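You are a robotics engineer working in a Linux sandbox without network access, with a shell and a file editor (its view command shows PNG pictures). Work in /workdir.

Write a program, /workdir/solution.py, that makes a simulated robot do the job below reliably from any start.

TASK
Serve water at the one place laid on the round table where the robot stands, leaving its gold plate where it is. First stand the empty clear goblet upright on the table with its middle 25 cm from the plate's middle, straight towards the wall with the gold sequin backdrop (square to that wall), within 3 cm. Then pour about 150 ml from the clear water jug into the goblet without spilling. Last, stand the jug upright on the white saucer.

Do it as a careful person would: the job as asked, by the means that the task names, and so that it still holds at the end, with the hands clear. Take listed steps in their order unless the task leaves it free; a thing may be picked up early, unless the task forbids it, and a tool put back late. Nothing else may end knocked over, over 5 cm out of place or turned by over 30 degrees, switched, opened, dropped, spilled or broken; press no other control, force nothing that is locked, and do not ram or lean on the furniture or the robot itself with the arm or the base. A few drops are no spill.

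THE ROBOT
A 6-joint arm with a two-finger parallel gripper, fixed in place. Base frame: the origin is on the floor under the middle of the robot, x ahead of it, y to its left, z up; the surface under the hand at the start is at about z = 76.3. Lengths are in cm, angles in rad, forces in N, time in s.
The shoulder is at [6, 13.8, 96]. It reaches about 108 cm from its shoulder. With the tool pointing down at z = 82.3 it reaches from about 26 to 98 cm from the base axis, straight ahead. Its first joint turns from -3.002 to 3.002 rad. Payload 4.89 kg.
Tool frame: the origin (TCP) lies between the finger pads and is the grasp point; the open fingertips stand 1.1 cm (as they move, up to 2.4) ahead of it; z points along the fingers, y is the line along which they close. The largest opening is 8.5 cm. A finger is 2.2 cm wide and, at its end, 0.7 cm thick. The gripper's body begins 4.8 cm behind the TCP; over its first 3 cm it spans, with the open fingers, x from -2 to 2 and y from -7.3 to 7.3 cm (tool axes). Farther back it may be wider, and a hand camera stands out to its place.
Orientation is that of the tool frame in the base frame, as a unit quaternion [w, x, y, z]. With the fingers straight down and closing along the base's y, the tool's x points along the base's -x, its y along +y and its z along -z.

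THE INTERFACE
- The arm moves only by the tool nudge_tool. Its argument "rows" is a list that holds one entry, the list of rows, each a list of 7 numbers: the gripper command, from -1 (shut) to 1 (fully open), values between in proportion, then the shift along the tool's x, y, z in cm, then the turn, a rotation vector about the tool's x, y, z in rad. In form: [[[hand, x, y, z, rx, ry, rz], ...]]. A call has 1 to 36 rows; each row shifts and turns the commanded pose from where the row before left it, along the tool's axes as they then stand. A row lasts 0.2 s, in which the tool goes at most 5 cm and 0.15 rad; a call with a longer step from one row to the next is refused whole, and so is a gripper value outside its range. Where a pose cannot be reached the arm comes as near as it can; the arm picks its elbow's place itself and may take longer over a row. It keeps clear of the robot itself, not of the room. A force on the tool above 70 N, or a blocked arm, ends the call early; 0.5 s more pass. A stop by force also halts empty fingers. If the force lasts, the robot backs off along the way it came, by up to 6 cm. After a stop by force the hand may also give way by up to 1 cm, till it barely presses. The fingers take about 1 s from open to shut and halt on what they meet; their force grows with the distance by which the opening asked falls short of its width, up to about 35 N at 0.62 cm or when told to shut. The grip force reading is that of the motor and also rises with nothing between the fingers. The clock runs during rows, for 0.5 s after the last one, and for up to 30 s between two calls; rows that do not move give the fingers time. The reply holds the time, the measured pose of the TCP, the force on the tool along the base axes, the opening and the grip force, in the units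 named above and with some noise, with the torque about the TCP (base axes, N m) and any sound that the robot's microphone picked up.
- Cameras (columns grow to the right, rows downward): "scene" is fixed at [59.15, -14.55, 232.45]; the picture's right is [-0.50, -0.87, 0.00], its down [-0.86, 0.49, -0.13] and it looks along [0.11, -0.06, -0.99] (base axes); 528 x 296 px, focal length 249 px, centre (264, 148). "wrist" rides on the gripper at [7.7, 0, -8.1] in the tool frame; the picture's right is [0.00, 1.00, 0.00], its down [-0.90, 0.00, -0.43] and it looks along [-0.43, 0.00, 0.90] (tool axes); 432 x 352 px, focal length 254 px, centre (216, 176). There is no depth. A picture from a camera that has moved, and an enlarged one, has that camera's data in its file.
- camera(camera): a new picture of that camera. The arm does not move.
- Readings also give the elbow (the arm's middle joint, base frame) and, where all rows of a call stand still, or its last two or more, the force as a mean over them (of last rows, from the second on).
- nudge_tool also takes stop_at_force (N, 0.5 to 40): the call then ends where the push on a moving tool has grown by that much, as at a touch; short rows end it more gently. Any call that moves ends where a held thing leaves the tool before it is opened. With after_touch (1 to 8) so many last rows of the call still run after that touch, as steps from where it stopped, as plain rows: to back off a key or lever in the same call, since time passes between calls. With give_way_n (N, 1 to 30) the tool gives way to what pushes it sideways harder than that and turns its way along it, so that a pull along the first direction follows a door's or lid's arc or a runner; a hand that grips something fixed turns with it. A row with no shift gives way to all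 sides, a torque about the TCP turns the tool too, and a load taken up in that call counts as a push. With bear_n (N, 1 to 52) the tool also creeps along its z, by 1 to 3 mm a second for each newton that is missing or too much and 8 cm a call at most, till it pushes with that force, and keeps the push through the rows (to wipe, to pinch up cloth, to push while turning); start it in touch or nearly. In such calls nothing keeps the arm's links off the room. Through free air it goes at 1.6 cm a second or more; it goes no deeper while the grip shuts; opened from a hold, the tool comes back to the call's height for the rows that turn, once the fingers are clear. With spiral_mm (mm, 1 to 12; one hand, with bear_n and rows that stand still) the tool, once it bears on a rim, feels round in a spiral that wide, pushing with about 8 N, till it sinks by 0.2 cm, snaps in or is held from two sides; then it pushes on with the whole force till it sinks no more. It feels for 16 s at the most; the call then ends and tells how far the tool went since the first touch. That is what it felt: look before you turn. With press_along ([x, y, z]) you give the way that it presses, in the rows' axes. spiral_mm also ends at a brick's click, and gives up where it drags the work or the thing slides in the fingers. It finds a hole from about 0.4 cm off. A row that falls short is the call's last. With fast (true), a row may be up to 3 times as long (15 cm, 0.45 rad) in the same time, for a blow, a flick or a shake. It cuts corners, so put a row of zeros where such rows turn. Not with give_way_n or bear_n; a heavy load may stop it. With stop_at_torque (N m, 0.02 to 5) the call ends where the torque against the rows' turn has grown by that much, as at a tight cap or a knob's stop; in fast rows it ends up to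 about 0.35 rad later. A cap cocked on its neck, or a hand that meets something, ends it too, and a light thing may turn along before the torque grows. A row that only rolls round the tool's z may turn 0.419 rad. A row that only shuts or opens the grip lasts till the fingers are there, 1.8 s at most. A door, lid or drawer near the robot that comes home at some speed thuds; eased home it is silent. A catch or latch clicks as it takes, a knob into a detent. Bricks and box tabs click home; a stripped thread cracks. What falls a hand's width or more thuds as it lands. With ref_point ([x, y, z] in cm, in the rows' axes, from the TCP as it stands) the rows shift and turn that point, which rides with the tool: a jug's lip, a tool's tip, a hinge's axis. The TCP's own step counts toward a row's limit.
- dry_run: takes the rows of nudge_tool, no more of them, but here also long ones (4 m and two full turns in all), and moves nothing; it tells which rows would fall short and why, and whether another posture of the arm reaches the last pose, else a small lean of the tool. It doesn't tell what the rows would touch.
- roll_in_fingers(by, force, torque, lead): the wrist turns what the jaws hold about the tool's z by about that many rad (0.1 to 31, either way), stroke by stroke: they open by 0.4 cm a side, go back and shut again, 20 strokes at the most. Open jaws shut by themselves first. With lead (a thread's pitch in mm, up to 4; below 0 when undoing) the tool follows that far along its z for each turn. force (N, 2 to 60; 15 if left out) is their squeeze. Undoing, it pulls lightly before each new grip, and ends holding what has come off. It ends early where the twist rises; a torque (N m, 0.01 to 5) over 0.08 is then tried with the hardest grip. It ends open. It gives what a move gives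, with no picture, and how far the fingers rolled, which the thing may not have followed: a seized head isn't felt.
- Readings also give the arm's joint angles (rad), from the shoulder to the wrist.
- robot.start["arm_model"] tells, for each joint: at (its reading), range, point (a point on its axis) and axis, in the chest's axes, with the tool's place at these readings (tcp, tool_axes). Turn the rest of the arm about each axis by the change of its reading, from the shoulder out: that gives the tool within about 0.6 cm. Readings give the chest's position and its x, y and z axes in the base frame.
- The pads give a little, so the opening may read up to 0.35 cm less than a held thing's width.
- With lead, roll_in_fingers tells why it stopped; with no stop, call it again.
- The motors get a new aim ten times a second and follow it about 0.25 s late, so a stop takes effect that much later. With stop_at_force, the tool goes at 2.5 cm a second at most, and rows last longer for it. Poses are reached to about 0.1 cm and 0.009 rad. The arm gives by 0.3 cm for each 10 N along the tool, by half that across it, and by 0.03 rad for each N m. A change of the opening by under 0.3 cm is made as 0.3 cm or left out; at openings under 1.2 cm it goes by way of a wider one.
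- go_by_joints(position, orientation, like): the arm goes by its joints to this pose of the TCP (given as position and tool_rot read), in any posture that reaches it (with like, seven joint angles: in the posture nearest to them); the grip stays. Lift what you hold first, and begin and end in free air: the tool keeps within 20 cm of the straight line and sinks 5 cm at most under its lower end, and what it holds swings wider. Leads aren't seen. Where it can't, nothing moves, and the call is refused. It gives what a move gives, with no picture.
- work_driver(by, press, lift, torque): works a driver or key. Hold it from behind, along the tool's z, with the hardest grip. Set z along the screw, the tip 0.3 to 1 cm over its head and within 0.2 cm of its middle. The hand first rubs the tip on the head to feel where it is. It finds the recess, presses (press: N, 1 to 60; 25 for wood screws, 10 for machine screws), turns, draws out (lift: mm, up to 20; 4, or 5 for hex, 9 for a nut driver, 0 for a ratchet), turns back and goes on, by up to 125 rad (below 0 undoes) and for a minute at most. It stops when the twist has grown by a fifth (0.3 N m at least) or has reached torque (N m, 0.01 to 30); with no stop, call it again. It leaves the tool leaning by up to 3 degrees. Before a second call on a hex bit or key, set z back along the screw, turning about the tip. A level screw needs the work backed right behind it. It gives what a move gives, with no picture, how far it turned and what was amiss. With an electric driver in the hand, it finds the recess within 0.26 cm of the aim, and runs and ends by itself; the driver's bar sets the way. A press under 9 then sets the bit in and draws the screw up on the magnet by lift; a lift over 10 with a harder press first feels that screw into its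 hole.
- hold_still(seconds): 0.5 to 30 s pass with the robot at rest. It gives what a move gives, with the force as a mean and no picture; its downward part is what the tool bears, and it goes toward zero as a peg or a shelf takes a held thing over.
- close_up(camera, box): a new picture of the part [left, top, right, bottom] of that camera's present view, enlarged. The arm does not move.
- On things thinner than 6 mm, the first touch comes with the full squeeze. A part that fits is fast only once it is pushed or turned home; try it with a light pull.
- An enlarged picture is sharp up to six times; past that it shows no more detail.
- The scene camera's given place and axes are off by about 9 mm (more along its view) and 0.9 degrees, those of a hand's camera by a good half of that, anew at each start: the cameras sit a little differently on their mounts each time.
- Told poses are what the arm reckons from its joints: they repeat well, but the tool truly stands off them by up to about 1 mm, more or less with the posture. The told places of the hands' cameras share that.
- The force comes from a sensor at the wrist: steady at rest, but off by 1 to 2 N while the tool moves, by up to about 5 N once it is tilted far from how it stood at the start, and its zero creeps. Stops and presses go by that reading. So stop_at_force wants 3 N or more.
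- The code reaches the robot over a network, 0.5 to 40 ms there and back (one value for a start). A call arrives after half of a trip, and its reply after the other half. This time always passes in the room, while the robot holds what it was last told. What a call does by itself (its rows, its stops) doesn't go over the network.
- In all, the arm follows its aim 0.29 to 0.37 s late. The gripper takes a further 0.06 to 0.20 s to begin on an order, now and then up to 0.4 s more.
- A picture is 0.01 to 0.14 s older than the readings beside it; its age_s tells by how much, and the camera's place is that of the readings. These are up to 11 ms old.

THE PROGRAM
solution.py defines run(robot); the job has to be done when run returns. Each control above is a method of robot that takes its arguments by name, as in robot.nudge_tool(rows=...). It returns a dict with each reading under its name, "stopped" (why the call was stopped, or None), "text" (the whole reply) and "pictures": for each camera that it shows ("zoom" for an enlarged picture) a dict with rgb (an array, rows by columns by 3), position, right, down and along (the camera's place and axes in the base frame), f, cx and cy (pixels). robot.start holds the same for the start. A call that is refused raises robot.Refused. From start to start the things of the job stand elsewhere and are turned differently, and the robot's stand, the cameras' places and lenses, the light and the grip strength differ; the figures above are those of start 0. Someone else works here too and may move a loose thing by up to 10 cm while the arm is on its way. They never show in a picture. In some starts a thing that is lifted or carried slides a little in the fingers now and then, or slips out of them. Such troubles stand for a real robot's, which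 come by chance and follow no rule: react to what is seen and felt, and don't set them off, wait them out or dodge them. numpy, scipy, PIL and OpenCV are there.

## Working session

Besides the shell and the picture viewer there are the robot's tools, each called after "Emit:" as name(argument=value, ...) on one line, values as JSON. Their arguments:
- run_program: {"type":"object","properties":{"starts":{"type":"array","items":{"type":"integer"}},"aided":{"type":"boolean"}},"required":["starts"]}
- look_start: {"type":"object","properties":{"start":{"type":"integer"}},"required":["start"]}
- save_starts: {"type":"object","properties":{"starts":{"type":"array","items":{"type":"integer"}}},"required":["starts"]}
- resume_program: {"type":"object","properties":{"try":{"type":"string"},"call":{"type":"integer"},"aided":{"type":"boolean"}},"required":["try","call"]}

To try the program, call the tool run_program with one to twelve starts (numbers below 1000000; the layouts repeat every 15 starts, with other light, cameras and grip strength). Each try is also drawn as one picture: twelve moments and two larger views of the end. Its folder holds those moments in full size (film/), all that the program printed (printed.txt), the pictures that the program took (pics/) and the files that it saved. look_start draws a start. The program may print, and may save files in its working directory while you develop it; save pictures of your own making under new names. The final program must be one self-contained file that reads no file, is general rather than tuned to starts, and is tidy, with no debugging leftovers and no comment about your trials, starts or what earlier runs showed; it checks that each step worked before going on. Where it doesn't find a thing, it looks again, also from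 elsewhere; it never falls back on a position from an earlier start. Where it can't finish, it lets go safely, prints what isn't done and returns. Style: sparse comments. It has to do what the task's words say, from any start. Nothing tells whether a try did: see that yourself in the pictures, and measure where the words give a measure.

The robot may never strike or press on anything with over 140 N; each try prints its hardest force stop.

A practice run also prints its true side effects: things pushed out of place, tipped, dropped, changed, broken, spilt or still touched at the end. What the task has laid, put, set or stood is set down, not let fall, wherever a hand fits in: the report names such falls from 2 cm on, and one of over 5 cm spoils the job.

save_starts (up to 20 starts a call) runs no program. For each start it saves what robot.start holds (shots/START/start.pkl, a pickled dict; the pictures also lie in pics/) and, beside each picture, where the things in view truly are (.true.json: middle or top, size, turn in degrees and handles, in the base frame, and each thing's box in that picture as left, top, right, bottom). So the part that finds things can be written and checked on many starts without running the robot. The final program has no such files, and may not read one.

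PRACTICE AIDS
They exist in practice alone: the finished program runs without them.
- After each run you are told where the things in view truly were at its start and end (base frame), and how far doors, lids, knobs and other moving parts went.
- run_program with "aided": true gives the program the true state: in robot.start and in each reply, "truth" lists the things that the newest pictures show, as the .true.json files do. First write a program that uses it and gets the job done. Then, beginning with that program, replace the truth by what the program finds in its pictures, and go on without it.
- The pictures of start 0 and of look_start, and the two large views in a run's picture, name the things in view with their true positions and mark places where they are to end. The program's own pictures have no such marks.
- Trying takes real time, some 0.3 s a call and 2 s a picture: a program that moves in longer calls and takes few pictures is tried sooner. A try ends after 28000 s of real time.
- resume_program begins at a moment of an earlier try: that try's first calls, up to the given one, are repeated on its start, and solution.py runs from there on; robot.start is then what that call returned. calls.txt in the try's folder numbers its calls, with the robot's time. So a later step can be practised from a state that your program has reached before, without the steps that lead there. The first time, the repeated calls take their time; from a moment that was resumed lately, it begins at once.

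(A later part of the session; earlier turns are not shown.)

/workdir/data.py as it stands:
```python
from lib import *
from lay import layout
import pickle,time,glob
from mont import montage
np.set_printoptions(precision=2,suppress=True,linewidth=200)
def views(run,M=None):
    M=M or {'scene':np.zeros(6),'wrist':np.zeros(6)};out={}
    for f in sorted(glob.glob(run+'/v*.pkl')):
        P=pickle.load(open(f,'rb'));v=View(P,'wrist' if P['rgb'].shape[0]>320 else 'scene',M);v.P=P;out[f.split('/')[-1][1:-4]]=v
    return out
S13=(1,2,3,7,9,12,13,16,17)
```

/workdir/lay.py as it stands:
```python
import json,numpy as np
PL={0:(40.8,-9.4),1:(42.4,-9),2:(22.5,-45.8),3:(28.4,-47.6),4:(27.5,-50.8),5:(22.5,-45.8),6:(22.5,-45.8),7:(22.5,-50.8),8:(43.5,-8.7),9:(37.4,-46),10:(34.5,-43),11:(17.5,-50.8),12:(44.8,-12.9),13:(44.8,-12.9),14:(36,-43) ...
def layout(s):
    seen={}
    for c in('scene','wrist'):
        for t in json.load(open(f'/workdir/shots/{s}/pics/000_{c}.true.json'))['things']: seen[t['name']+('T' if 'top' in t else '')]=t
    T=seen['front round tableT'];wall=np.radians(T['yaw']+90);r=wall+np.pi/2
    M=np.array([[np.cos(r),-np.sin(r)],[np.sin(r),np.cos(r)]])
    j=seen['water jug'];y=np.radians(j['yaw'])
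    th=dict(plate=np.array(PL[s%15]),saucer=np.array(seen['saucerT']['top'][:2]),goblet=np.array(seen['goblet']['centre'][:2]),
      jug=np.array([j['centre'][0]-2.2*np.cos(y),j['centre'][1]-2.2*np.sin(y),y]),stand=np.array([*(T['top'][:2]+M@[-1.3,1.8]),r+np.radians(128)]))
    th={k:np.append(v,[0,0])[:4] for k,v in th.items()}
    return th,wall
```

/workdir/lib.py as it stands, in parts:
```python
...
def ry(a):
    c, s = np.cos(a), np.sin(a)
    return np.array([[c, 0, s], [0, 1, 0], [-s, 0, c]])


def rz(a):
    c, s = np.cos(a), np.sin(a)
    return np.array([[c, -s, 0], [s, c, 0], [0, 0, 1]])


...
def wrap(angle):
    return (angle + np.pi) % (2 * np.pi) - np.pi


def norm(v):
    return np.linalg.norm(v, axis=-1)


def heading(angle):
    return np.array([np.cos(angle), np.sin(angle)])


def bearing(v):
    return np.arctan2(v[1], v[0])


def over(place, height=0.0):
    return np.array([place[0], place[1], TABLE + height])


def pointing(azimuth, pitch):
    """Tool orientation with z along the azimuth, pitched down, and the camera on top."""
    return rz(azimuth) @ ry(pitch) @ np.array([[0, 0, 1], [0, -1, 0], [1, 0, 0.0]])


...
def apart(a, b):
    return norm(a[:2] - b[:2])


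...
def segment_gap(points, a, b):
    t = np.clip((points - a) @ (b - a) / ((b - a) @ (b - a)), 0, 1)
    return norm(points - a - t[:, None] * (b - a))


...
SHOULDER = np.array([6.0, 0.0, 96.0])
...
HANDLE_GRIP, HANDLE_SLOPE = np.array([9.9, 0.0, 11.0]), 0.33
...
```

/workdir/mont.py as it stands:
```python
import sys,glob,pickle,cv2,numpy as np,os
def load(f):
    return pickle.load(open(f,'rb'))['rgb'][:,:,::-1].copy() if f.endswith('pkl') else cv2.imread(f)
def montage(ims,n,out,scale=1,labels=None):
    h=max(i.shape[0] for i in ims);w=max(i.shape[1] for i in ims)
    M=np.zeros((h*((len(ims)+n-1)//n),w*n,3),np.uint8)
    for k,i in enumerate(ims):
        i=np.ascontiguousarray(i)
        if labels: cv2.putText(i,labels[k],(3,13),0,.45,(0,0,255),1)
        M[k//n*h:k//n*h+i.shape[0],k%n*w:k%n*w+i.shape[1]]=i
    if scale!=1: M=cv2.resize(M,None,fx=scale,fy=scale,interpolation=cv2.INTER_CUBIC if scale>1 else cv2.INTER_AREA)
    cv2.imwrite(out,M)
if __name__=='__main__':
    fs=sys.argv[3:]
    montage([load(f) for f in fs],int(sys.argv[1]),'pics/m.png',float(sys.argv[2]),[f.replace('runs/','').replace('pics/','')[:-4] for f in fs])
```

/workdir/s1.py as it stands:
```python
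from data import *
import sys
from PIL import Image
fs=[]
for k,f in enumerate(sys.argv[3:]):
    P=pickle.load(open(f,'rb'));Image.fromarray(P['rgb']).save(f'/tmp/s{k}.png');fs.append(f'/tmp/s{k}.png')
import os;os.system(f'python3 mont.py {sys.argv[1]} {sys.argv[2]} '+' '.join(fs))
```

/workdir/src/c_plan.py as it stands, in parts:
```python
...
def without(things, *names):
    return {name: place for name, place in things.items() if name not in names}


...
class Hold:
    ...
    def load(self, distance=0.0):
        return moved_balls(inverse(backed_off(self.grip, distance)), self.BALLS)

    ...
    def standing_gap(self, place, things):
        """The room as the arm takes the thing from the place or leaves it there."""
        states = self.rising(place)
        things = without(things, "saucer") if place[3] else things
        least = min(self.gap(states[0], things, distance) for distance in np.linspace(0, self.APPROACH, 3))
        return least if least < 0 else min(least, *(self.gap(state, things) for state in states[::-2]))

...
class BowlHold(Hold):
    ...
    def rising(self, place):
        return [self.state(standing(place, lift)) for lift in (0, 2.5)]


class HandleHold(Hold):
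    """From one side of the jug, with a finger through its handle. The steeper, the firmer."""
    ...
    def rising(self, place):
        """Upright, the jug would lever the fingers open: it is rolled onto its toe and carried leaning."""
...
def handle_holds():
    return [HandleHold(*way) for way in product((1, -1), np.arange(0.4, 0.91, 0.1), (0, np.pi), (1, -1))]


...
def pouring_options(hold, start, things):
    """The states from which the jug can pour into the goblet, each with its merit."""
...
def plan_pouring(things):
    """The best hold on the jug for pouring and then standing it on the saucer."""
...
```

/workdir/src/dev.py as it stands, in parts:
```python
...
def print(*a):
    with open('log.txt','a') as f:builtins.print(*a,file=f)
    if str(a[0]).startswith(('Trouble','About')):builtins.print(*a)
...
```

View /workdir/pics/m.png

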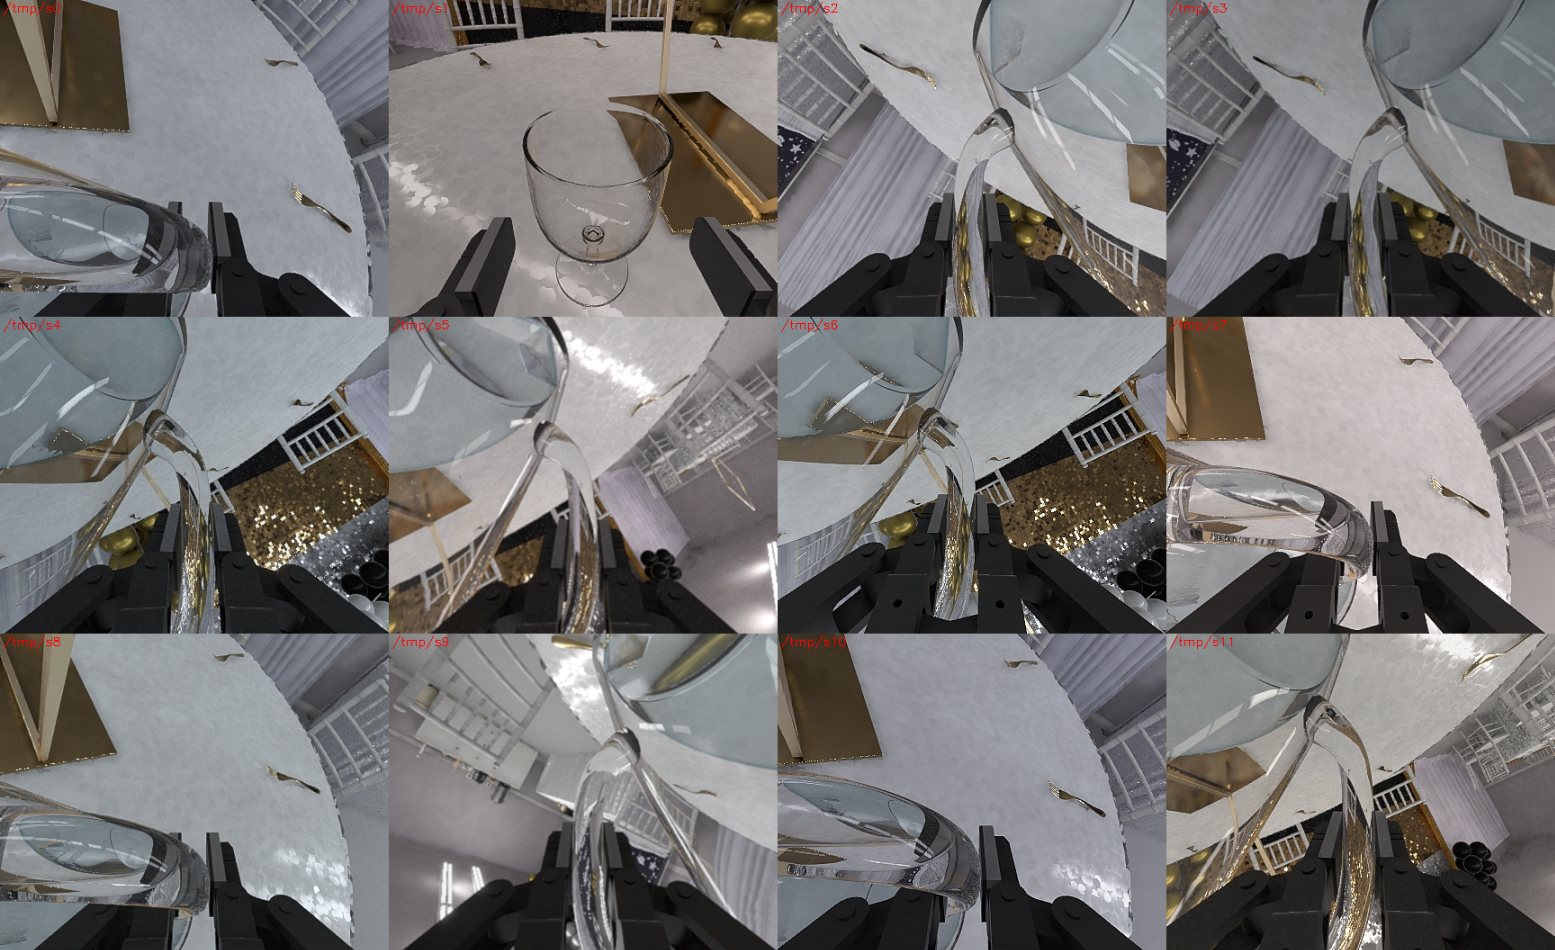

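```bash
cd /workdir && cat > t6.py <<'E'
from data import *
import sys
rng=np.random.default_rng(int(sys.argv[1]))
R=float(sys.argv[2]);n=int(sys.argv[3])
def mk(side,pitch,roll,flip,skew):
    h=HandleHold(side,pitch,roll,flip)
    axes = ry(HANDLE_SLOPE) @ pointing(side * (np.pi / 2+skew), pitch) @ rz(roll)
    h.grip=h.planned=(HANDLE_GRIP+.8*axes[:,2],axes);return h
def ok(hs,th):
    e=p=0
    for h in hs:
        if h.standing_gap(th['jug'],th)>.3:
            e+=1
            if not p and pouring_options(h,h.rising(th['jug'])[-1],th):p=1;break
    return 'P' if p else 'e' if e else '-'
for s in map(int,sys.argv[4:]):
    for k in range(n):
        th,wall=layout(s);goal=th['plate']+[*25*heading(wall),0,0];th['goblet']=goal
        while 1:
            d=R*np.sqrt(rng.uniform(.2,1))*heading(rng.uniform(0,6.3));j=th['jug']+[*d,rng.normal()*.02*R,0]
            if apart(j,th['plate'])>23 and apart(j,th['saucer'])>13.5 and apart(j,goal)>12 and apart(j,th['stand'])>24:break
        th['jug']=j;th['stand']=th['stand']+[*rng.normal(size=2)*.7,0,0]
        try:h=plan_pouring(th)
        except Trouble:
            P=np.arange(.4,.91,.1)
            print(s,d.round(0),'dist %.0f rel yaw %.2f'%(apart(j,SHOULDER),wrap(j[2]-bearing(j[:2]-SHOULDER[:2]))),'base',ok(handle_holds(),th),*[f'no{n}:'+ok(handle_holds(),without(th,n)) for n in('stand','plate','saucer')],
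              *[f'skew{k}:'+ok([mk(*w,k) for w in product((1,-1),P,(0,np.pi),(1,-1))],th) for k in(-.2,.2,.4)],'low:'+ok([mk(*w,0) for w in product((1,-1),(0,.1,.2,.3),(0,np.pi),(1,-1))],th),flush=True)
E
(python3 t6.py 0 10 8 0 1 2 3 4 5 6 7 8 9 > a.txt &  python3 t6.py 0 10 8 10 11 12 13 14 > b.txt; wait); cat a.txt b.txt; python3 -c "
from data import *
for s in range(15):
    j=layout(s)[0]['jug'];print(s,'dist %.0f rel yaw %.2f'%(apart(j,SHOULDER),wrap(j[2]-bearing(j[:2]-SHOULDER[:2]))),end='; ')"
```

```text
0 [-7. -6.] dist 63 rel yaw -0.52 base - nostand:P noplate:- nosaucer:- skew-0.2:P skew0.2:- skew0.4:- low:-
0 [ 4. -4.] dist 74 rel yaw -0.81 base - nostand:P noplate:- nosaucer:- skew-0.2:P skew0.2:- skew0.4:- low:-
0 [ 7. -0.] dist 78 rel yaw -0.99 base - nostand:P noplate:- nosaucer:- skew-0.2:P skew0.2:- skew0.4:- low:-
3 [-3.  3.] dist 79 rel yaw -2.01 base - nostand:- noplate:- nosaucer:P skew-0.2:- skew0.2:- skew0.4:- low:-
4 [-5. -3.] dist 86 rel yaw 0.49 base - nostand:- noplate:- nosaucer:- skew-0.2:- skew0.2:- skew0.4:- low:-
4 [-0. -8.] dist 93 rel yaw 0.72 base - nostand:- noplate:- nosaucer:- skew-0.2:- skew0.2:- skew0.4:- low:-
4 [8. 5.] dist 91 rel yaw 0.68 base - nostand:- noplate:- nosaucer:- skew-0.2:P skew0.2:- skew0.4:- low:-
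7 [ 3. -7.] dist 75 rel yaw -0.27 base - nostand:P noplate:- nosaucer:- skew-0.2:P skew0.2:- skew0.4:- low:-
8 [ 9. -4.] dist 83 rel yaw -0.84 base - nostand:P noplate:- nosaucer:- skew-0.2:- skew0.2:- skew0.4:- low:-
8 [-2.  5.] dist 73 rel yaw -0.59 base - nostand:P noplate:- nosaucer:- skew-0.2:P skew0.2:- skew0.4:- low:-
8 [ 3. -6.] dist 77 rel yaw -0.95 base - nostand:P noplate:- nosaucer:- skew-0.2:P skew0.2:- skew0.4:- low:-
8 [5. 1.] dist 79 rel yaw -0.68 base - nostand:P noplate:- nosaucer:- skew-0.2:- skew0.2:- skew0.4:- low:-
8 [-1. -8.] dist 73 rel yaw -0.89 base - nostand:P noplate:- nosaucer:- skew-0.2:P skew0.2:- skew0.4:- low:-
8 [7. 2.] dist 81 rel yaw -0.59 base - nostand:P noplate:- nosaucer:- skew-0.2:- skew0.2:- skew0.4:- low:-
8 [ 4. -8.] dist 78 rel yaw -0.70 base - nostand:P noplate:- nosaucer:- skew-0.2:- skew0.2:- skew0.4:- low:-
9 [ 5. -7.] dist 95 rel yaw -0.71 base - nostand:- noplate:- nosaucer:- skew-0.2:- skew0.2:- skew0.4:- low:-
9 [5. 0.] dist 90 rel yaw -0.48 base - nostand:- noplate:- nosaucer:- skew-0.2:- skew0.2:- skew0.4:- low:-
9 [ -2. -10.] dist 93 rel yaw -0.93 base - nostand:P noplate:- nosaucer:- skew-0.2:- skew0.2:- skew0.4:- low:-
9 [ 2. -9.] dist 94 rel yaw -0.67 base - nostand:- noplate:- nosaucer:- skew-0.2:- skew0.2:- skew0.4:- low:-
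9 [-5. -3.] dist 85 rel yaw -0.53 base - nostand:P noplate:- nosaucer:- skew-0.2:- skew0.2:- skew0.4:- low:-
9 [-4. -4.] dist 87 rel yaw -0.77 base - nostand:P noplate:- nosaucer:- skew-0.2:P skew0.2:- skew0.4:- low:-
9 [-1. -8.] dist 92 rel yaw -0.75 base - nostand:- noplate:- nosaucer:- skew-0.2:- skew0.2:- skew0.4:- low:-
10 [-1.  8.] dist 73 rel yaw -0.69 base - nostand:- noplate:- nosaucer:P skew-0.2:- skew0.2:- skew0.4:- low:-
10 [-7. -6.] dist 79 rel yaw -0.44 base - nostand:P noplate:- nosaucer:- skew-0.2:- skew0.2:- skew0.4:- low:-
10 [ 4. -4.] dist 85 rel yaw -0.81 base - nostand:P noplate:- nosaucer:- skew-0.2:P skew0.2:- skew0.4:- low:-
10 [-9. -1.] dist 75 rel yaw -0.58 base - nostand:- noplate:- nosaucer:- skew-0.2:- skew0.2:- skew0.4:- low:-
10 [-6. -4.] dist 79 rel yaw -0.51 base - nostand:P noplate:- nosaucer:- skew-0.2:- skew0.2:- skew0.4:- low:-
12 [ 8. -6.] dist 81 rel yaw -0.85 base - nostand:P noplate:- nosaucer:- skew-0.2:P skew0.2:- skew0.4:- low:-
12 [ 8. -4.] dist 82 rel yaw -0.79 base - nostand:P noplate:- nosaucer:- skew-0.2:P skew0.2:- skew0.4:- low:-
12 [9. 2.] dist 85 rel yaw -0.71 base - nostand:P noplate:- nosaucer:- skew-0.2:P skew0.2:- skew0.4:- low:P
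12 [-9. -4.] dist 65 rel yaw -0.80 base - nostand:- noplate:- nosaucer:P skew-0.2:- skew0.2:- skew0.4:- low:-
13 [ 8. -2.] dist 82 rel yaw -0.54 base - nostand:P noplate:- nosaucer:- skew-0.2:- skew0.2:- skew0.4:- low:-
13 [6. 7.] dist 81 rel yaw -0.85 base - nostand:P noplate:- nosaucer:- skew-0.2:P skew0.2:- skew0.4:- low:-
13 [-8.  5.] dist 67 rel yaw -1.31 base - nostand:- noplate:- nosaucer:P skew-0.2:- skew0.2:- skew0.4:- low:-
13 [-3. -4.] dist 71 rel yaw -0.78 base - nostand:P noplate:- nosaucer:- skew-0.2:P skew0.2:- skew0.4:- low:-
13 [ 4. -4.] dist 78 rel yaw -0.73 base - nostand:P noplate:- nosaucer:- skew-0.2:- skew0.2:- skew0.4:- low:-
13 [ 8. -1.] dist 82 rel yaw -0.89 base - nostand:P noplate:- nosaucer:- skew-0.2:- skew0.2:- skew0.4:- low:-
13 [ 7. -6.] dist 81 rel yaw -0.75 base - nostand:P noplate:- nosaucer:- skew-0.2:- skew0.2:- skew0.4:- low:-
14 [-3. -5.] dist 85 rel yaw -0.94 base - nostand:P noplate:- nosaucer:- skew-0.2:P skew0.2:- skew0.4:- low:-
14 [-9. -4.] dist 80 rel yaw -0.78 base - nostand:P noplate:- nosaucer:- skew-0.2:- skew0.2:- skew0.4:- low:-
14 [ 8. -2.] dist 90 rel yaw -0.68 base - nostand:P noplate:- nosaucer:- skew-0.2:- skew0.2:- skew0.4:- low:-
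14 [-1. -5.] dist 86 rel yaw -0.47 base - nostand:- noplate:- nosaucer:- skew-0.2:- skew0.2:- skew0.4:- low:-
0 dist 71 rel yaw -0.80; 1 dist 75 rel yaw 0.48; 2 dist 70 rel yaw -2.35; 3 dist 83 rel yaw -2.22; 4 dist 88 rel yaw 0.75; 5 dist 82 rel yaw 2.50; 6 dist 78 rel yaw 0.79; 7 dist 68 rel yaw 0.45; 8 dist 74 rel yaw -0.85; 9 dist 86 rel yaw -0.75; 10 dist 79 rel yaw -0.75; 11 dist 79 rel yaw 2.42; 12 dist 75 rel yaw -0.83; 13 dist 74 rel yaw -0.85; 14 dist 83 rel yaw -0.79; 
```

```bash
cd /workdir && for r in runs/027* runs/028*; do echo "== $r"; grep "SLID\|watch_load jug\|pour \|take" $r/log.txt | sed -E 's/F \[[^]]*\] //; s/ERR.*//; s/watch_load jug//; s/ +/ /g' | cut -c1-80 | tr '\n' '|' | (grep SLID || true); done | cut -c1-1100
```

```text
== runs/027_start15
!!SLID goblet [-1.91 -0.06 0.42] call 34 w 7.81 tilt 1|[35 t=52] take goblet -1 7.81|!!SLID jug [-0.13 -0.02 0.87] call 64 w 1.48 tilt 42|[67 t=101] w 1.48 vs planned [ 1.04 0.42 -0.69] [-2.3 1.8] tilt 41.9 roll 0.5 |[67 t=101] take jug (1, 0) 0.6 1 1.48|!!SLID jug [ 0.01 -0.03 0.54] call 68 w 1.48 tilt 44|[72 t=113] w 1.48 vs planned [ 1.58 -1. -0.6 ] [-3.8 1.3] tilt 45.2 roll -0.3 |[171 t=218] w 1.48 vs planned [ 1.59 -0.99 -0.51] [-3.3 0.7] tilt 45.4 roll -0.5|[171 t=218] pour served 153 max tilt 77.6|[176 t=229] w 1.48 vs planned [ 2.2 -0.29 -0.45] [-3.8 0.1] tilt 40.8 roll -1.1 |!!SLID jug [-0.09 -0.03 0.3 ] call 179 w 1.48 tilt 39|[182 t=234] w 1.48 vs planned [ 2.76 0.32 -0.42] [-4.9 -0.4] tilt 39.6 roll -0.2|
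== runs/027_start22
== runs/028_start15
[35 t=52] take goblet -1 7.87|!!SLID jug [-0.19 0.04 0.24] call 64 w 1.43 tilt 43|[67 t=104] w 1.43 slide [-0.04 0.03 0.31] [0.4 2.5] tilt 42.6 roll 0.6 |[67 t=104] take jug (1, 0) 0.6 1 1.43|[72 t=117] w 1.43 slide [-0.14 0.13 0.33] [0.6 2.4] tilt 45.5 roll -0.1 |[171 t=222] w 1.43 slide [-0.18 0.14 0.29] [0.2 2. ] tilt 45.4 roll -0.1 |[171 t=222] pour served 151 max tilt 77.4|!!SLID jug [-0.52 -0.05 -0.08] call 173 w 1.48 tilt 42|[176 t=232] w 1.48 slide [-0.15 0.12 0.09] [-0.5 2.4] tilt 41.7 roll -2.3 |[182 t=238] w 1.48 slide [-0.16 0.12 0.18] [-0.4 2.7] tilt 40.3 roll -0.2 |
== runs/028_start16
== runs/028_start17
[31 t=46] take goblet -1 7.81|!!SLID jug [ 0.41 -0.12 -0.1 ] call 60 w 1.43 tilt 42|[63 t=101] w 1.43 slide [ 0.2 -0.07 0.26] [3.1 1.9] tilt 41.9 roll -1.9 |[63 t=101] take jug (1, 3) 0.7999999999999999 1 1.43|[68 t=113] w 1.43 slide [ 0.4 -0.11 0.33] [3. 1.3] tilt 45.2 roll -0.9 |[169 t=221] w 1.43 slide [ 0.54 -0.17 0.28] [2.9 1.3] tilt 46.3 roll 0.0 |[169 t=221] pour served 153 max tilt 78.8|[174 t=234] w 1.43 slide [ 0.52 -0.23 0.18] [3.6 2.3] tilt 41.7 roll -0.3 |[180 t=237] w 1.43 slide [ 0.53 -0.26 0.19] [3.6 2.4] tilt 40.2 roll -0.8 |
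== runs/028_start18
[31 t=46] take goblet -1 7.88|!!SLID jug [ 0.59 -0.02 -0.12] call 60 w 1.44 tilt 43|[63 t=101] w 1.44 slide [ 0.16 -0.04 0.58] [3.7 2.3] tilt 42.7 roll -2.1 |[63 t=101] take jug (1, 3) 0.7999999999999999 1 1.44|[68 t=115] w 1.44 slide [ 0.51 -0.09 1.04] [4.8 1.3] tilt 44.6 roll -0.6 |[164 t=218] w 1.44 slide [ 0.71 -0.12 1.32] [5. 0.3] tilt 44.8 roll -0.6 |[164 t=218] pour served 152 max tilt 78.4|[169 t=231] w 1.44 slide [ 0.7 -0.1 0.95] [5. 1.6] tilt 42.3 roll -1.0 |[175 t=235] w 1.44 slide [ 0.71 -0.07 0.5 ] [4.2 2.1] tilt 40.7 roll -0.9 |!!SLID jug [ 0.3 -0.16 -0.13] call 178 w 1.51 tilt 4|
== runs/028_start19
[31 t=46] take goblet -1 7.88|!!SLID jug [ 0.39 0.1 -0.22] call 60 w 1.51 tilt 40|[63 t=103] w 1.51 slide [ 0.22 0.02 -0.04] [-1.5 0.2] tilt 40.4 roll 2.8 |[63 t=103] take jug (-1, 3) 0.7999999999999999 1 1.51|[67 t=107] w 1.51 slide [ 0.25 -0. -0.17] [-0.7 0.4] tilt 43.5 roll 0.4 |[73 t=112] w 1.51 slide [ 0.25 -0. -0.17] [-0.6 0.4] tilt 46.1 roll 0.0 |[170 t=216] w 1.43 slide [ 0.25 -0. -0.17] [-0.6 0.4] tilt 46.3 roll 0.1 |[170 t=216] pour served 156 max tilt 76.9|[174 t=223] w 1.48 slide [ 0.2 0.02 -0.11] [-2.1 0.1] tilt 40.8 roll 1.6 |[180 t=226] w 1.48 slide [ 0.13 0.02 -0.08] [-3. 0.4] tilt 40.9 roll 1.4 |
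== runs/028_start20
[31 t=47] take goblet -1 7.88|!!SLID jug [ 0.28 0.05 -0.23] call 60 w 1.44 tilt 41|[63 t=103] w 1.44 slide [0.15 0.16 0.54] [-2.1 0.2] tilt 40.5 roll 1.9 |[63 t=103] take jug (-1, 3) 0.7999999999999999 1 1.44|!!SLID jug [ 0.5 0.03 -0.25] call 64 w 1.44 tilt 47|[67 t=110] w 1.44 slide [0.19 0.2 0.05] [-3.5 2.6] tilt 48.2 roll 3.3 |[74 t=114] w 1.44 slide [0.19 0.2 0.05] [-3.7 2.8] tilt 45.8 roll 0.3 |[78 t=118] w 1.44 slide [0.1 0.08 0.35] [-4.8 1.2] tilt 38.7 roll 1.1 |!!SLID jug [ 0.29 -0. 0.22] call 79 w 1.52 tilt 4|!!SLID jug [ 0.56 -0.12 1.2 ] call 140 w 1.48 tilt 39|[143 t=239] w 1.48 slide [0.27 0.2 1.6 ] [ 3. -2.2] tilt 38.3 roll 3.7 |[143 t=239] take jug (-1, 3) 0.7999999999999999 1 1.48|[147 t=242] w 1.48 slide [0.39 0.32 1.44] [ 3.1 -0.8] tilt 47.2 roll 0.4 |[252 t=356] w 1.48 slide [0.36 0.34 1.49] [ 2.6 -0.5] tilt 46.1 roll 0.1 |[252 t=356] pour served 156 max tilt 80.6|[256 t=361] w 1.48 slide [0.48 0.4 1.89] [2.7 0.2] tilt 42.6 roll 2.5 |[262 t=364] w 1.48 slide [0.47 0.35 2.14] [ 1.3 -0.1] tilt 39.6 roll 1.1 |
== runs/028_start21
[31 t=47] take goblet -1 7.87|!!SLID jug [ 0.99 0.15 -0.67] call 60 w 1.44 tilt 42|[63 t=104] w 1.44 slide [ 0.3 0.02 -0.18] [-5.3 2. ] tilt 42.0 roll 5.1 |[63 t=104] take jug (-1, 3) 0.7999999999999999 1 1.44|[67 t=109] w 1.41 slide [ 0.27 -0.02 -0.14] [-4.9 2.4] tilt 44.0 roll 0.3 |[73 t=114] w 1.41 slide [ 0.31 -0.01 -0.15] [-5.1 1.8] tilt 45.1 roll 1.1 |[175 t=227] w 1.41 slide [ 0.28 -0.02 -0.1 ] [-4.7 2. ] tilt 45.9 roll -0.4 |[175 t=227] pour served 154 max tilt 79.4|[179 t=235] w 1.41 slide [ 0.18 -0.03 -0.04] [-5.8 2.5] tilt 41.1 roll 0.2 |[185 t=238] w 1.41 slide [ 0.12 -0.03 -0.02] [-6.1 2.5] tilt 40.2 roll 0.5 |
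== runs/028_start23
[35 t=53] take goblet -1 7.88|!!SLID goblet [-2.25 0.03 1.38] call 36 w 7.75 tilt 0|[67 t=103] w 1.44 slide [-0.09 0.08 0.29] [1.5 2. ] tilt 41.9 roll -0.1 |[67 t=103] take jug (1, 0) 0.6 1 1.44|[72 t=118] w 1.44 slide [-0.29 0.26 0.53] [1.1 1.6] tilt 45.3 roll 0.4 |[165 t=218] w 1.44 slide [-0.43 0.31 0.9 ] [1.2 1.6] tilt 45.9 roll -0.7 |[165 t=218] pour served 158 max tilt 75.2|!!SLID jug [ 0.11 -0.04 1.02] call 167 w 1.48 tilt 41|[170 t=230] w 1.48 slide [-0.29 0.16 1.33] [-1.4 1.4] tilt 40.8 roll 0.2 |!!SLID jug [-0.02 -0.01 0.56] call 173 w 1.48 tilt 39|[176 t=234] w 1.48 slide [-0.35 0.18 1.79] [-3.2 0.6] tilt 39.3 roll -0.5 |
== runs/028_start24
[31 t=48] take goblet -1 7.87|!!SLID jug [-0.3 0.13 0.14] call 60 w 1.44 tilt 42|[63 t=100] w 1.44 slide [ 0.14 -0.07 0.16] [0.5 2.3] tilt 42.2 roll -1.1 |[63 t=100] take jug (1, 0) 0.6 1 1.44|[68 t=112] w 1.44 slide [0.08 0.15 0.78] [2.4 1.7] tilt 45.3 roll 2.5 |[161 t=215] w 1.44 slide [0.01 0.25 0.87] [2.4 1.9] tilt 46.4 roll -0.1 |[161 t=215] pour served 155 max tilt 75.6|[166 t=226] w 1.44 slide [0.15 0.16 0.22] [1.1 3.9] tilt 43.1 roll -0.8 |[172 t=230] w 1.44 slide [0.31 0.02 0.13] [0.6 2.2] tilt 38.6 roll -2.7 |
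== runs/028_start28
[35 t=52] take goblet -1 7.88|Trouble: there is no way to pour from the jug|[83 t=129] w 1.43 slide [-0.08 0.05 0.21] [-0.1 1.9] tilt 41.8 roll 0.7 |[83 t=129] take jug (1, 3) 0.6 1 1.43|[88 t=142] w 1.43 slide [ 0.15 -0.04 0.36] [0.6 1.9] tilt 45.8 roll -1.2 |[94 t=146] w 1.43 slide [ 0.15 -0.03 0.42] [0.6 1.7] tilt 46.0 roll 0.0 |[193 t=252] w 1.43 slide [ 0.17 -0.02 0.43] [0.6 1.5] tilt 46.0 roll 0.0 |[193 t=252] pour served 152 max tilt 78.2|[197 t=255] w 1.43 slide [ 0.2 -0.04 0.4 ] [0.5 1.8] tilt 44.9 roll -0.3 |[203 t=263] w 1.43 slide [ 0.2 -0.04 0.29] [0.8 1.6] tilt 40.0 roll -0.7 |!!SLID jug [ 0.33 -0.12 -0.13] call 206 w 1.57 tilt 5|
== runs/028_start29
[31 t=48] take goblet -1 7.87|[63 t=101] w 1.43 slide [-0.11 0.13 0.47] [1.7 2. ] tilt 41.8 roll 0.9 |[63 t=101] take jug (1, 0) 0.6 1 1.43|!!SLID jug [-0.17 0.02 0.56] call 65 w 1.43 tilt 46|[68 t=114] w 1.43 slide [-0.23 0.15 0.99] [-0.2 1.4] tilt 45.3 roll -1.6 |[164 t=222] w 1.43 slide [-0.31 0.19 1.26] [-0.1 1. ] tilt 45.8 roll -0.2 |[164 t=222] pour served 156 max tilt 76.0|!!SLID jug [-0.27 -0.05 0.3 ] call 165 w 1.49 tilt 42|[169 t=233] w 1.49 slide [-0.53 0.23 1.58] [-0. 1.1] tilt 41.3 roll -1.2 |[175 t=238] w 1.49 slide [-0.58 0.15 1.58] [0. 1.1] tilt 40.1 roll -0.1 |!!SLID jug [-0.31 0.19 0.49] call 178 w 1.61 tilt 7|
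== runs/028_start4
[31 t=46] take goblet -1 7.84|!!SLID jug [0.85 0.16 0.1 ] call 60 w 1.55 tilt 43|[63 t=102] w 1.55 slide [0.36 0.05 0.29] [-0.5 3. ] tilt 42.9 roll 5.9 |[63 t=102] take jug (-1, 3) 0.7999999999999999 1 1.55|[67 t=108] w 1.59 slide [0.39 0.04 0.22] [-0.6 3. ] tilt 44.4 roll 0.3 |[73 t=112] w 1.59 slide [0.61 0.06 0.62] [-0.5 0.9] tilt 43.7 roll 2.1 |!!SLID jug [ 0.52 -0.02 -0.12] call 167 w 1.55 tilt 43|[170 t=217] w 1.55 slide [1. 0.05 1.06] [ 3.3 -1.9] tilt 43.0 roll 6.5 |[170 t=217] pour served 154 max tilt 78.5|!!SLID jug [ 0.31 0.01 -0.45] call 171 w 1.55 tilt 41|[174 t=222] w 1.55 slide [1.19 0.09 0.71] [ 2.1 -1.7] tilt 41.2 roll 1.9 |[180 t=226] w 1.55 slide [1.25 0.1 0.6 ] [ 2.2 -1.8] tilt 39.9 roll -0.4 |
```

```bash
cd /workdir && python3 - <<'E'
from data import *
import json
for s in range(15):
    th,wall=layout(s);goal=th['plate']+[*25*heading(wall),0,0]
    T=json.load(open(f'shots/{s}/pics/000_scene.true.json'))['things']
    if s==0:print([t['name'] for t in T],[t for t in T if t['name']=='front round table'])
    F=np.array([t['centre'] for t in T if 'fork' in t['name']])
    if len(F):print(s,np.sort(segment_gap(F,over(th['jug']),over(goal)))[:2],np.sort(norm(F[:,:2]-th['stand'][:2]))[[0,-1]],[apart(th[n],th['stand']).round(0) for n in('jug','saucer','plate','goblet')])
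    else:print(s,[apart(th[n],th['stand']).round(0) for n in('jug','saucer','plate','goblet')])
E
python3 s1.py 3 1 $(for r in 15 16 17 18 19 21 24 28 29; do ls runs/028_start$r/v*scene_survey* | head -1; done)
```

```text
['goblet', 'front round table', 'water jug', 'saucer', 'saucer'] [{'name': 'front round table', 'top': [91.9, -42.4, 76.3], 'size': [104.0, 104.0], 'yaw': -135.0}]
0 [np.float64(45.0), np.float64(66.0), np.float64(59.0), np.float64(26.0)]
1 [np.float64(54.0), np.float64(62.0), np.float64(59.0), np.float64(27.0)]
2 [np.float64(49.0), np.float64(68.0), np.float64(55.0), np.float64(27.0)]
3 [np.float64(51.0), np.float64(66.0), np.float64(58.0), np.float64(27.0)]
4 [np.float64(56.0), np.float64(64.0), np.float64(55.0), np.float64(27.0)]
5 [np.float64(56.0), np.float64(65.0), np.float64(55.0), np.float64(27.0)]
6 [np.float64(58.0), np.float64(68.0), np.float64(55.0), np.float64(27.0)]
7 [30.88] [60.33 60.33] [np.float64(53.0), np.float64(66.0), np.float64(55.0), np.float64(27.0)]
8 [np.float64(45.0), np.float64(65.0), np.float64(58.0), np.float64(27.0)]
9 [np.float64(45.0), np.float64(65.0), np.float64(58.0), np.float64(27.0)]
10 [np.float64(45.0), np.float64(67.0), np.float64(55.0), np.float64(27.0)]
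11 [np.float64(53.0), np.float64(58.0), np.float64(55.0), np.float64(27.0)]
12 [np.float64(59.0), np.float64(65.0), np.float64(55.0), np.float64(27.0)]
13 [np.float64(45.0), np.float64(66.0), np.float64(55.0), np.float64(27.0)]
14 [np.float64(45.0), np.float64(65.0), np.float64(56.0), np.float64(27.0)]
```

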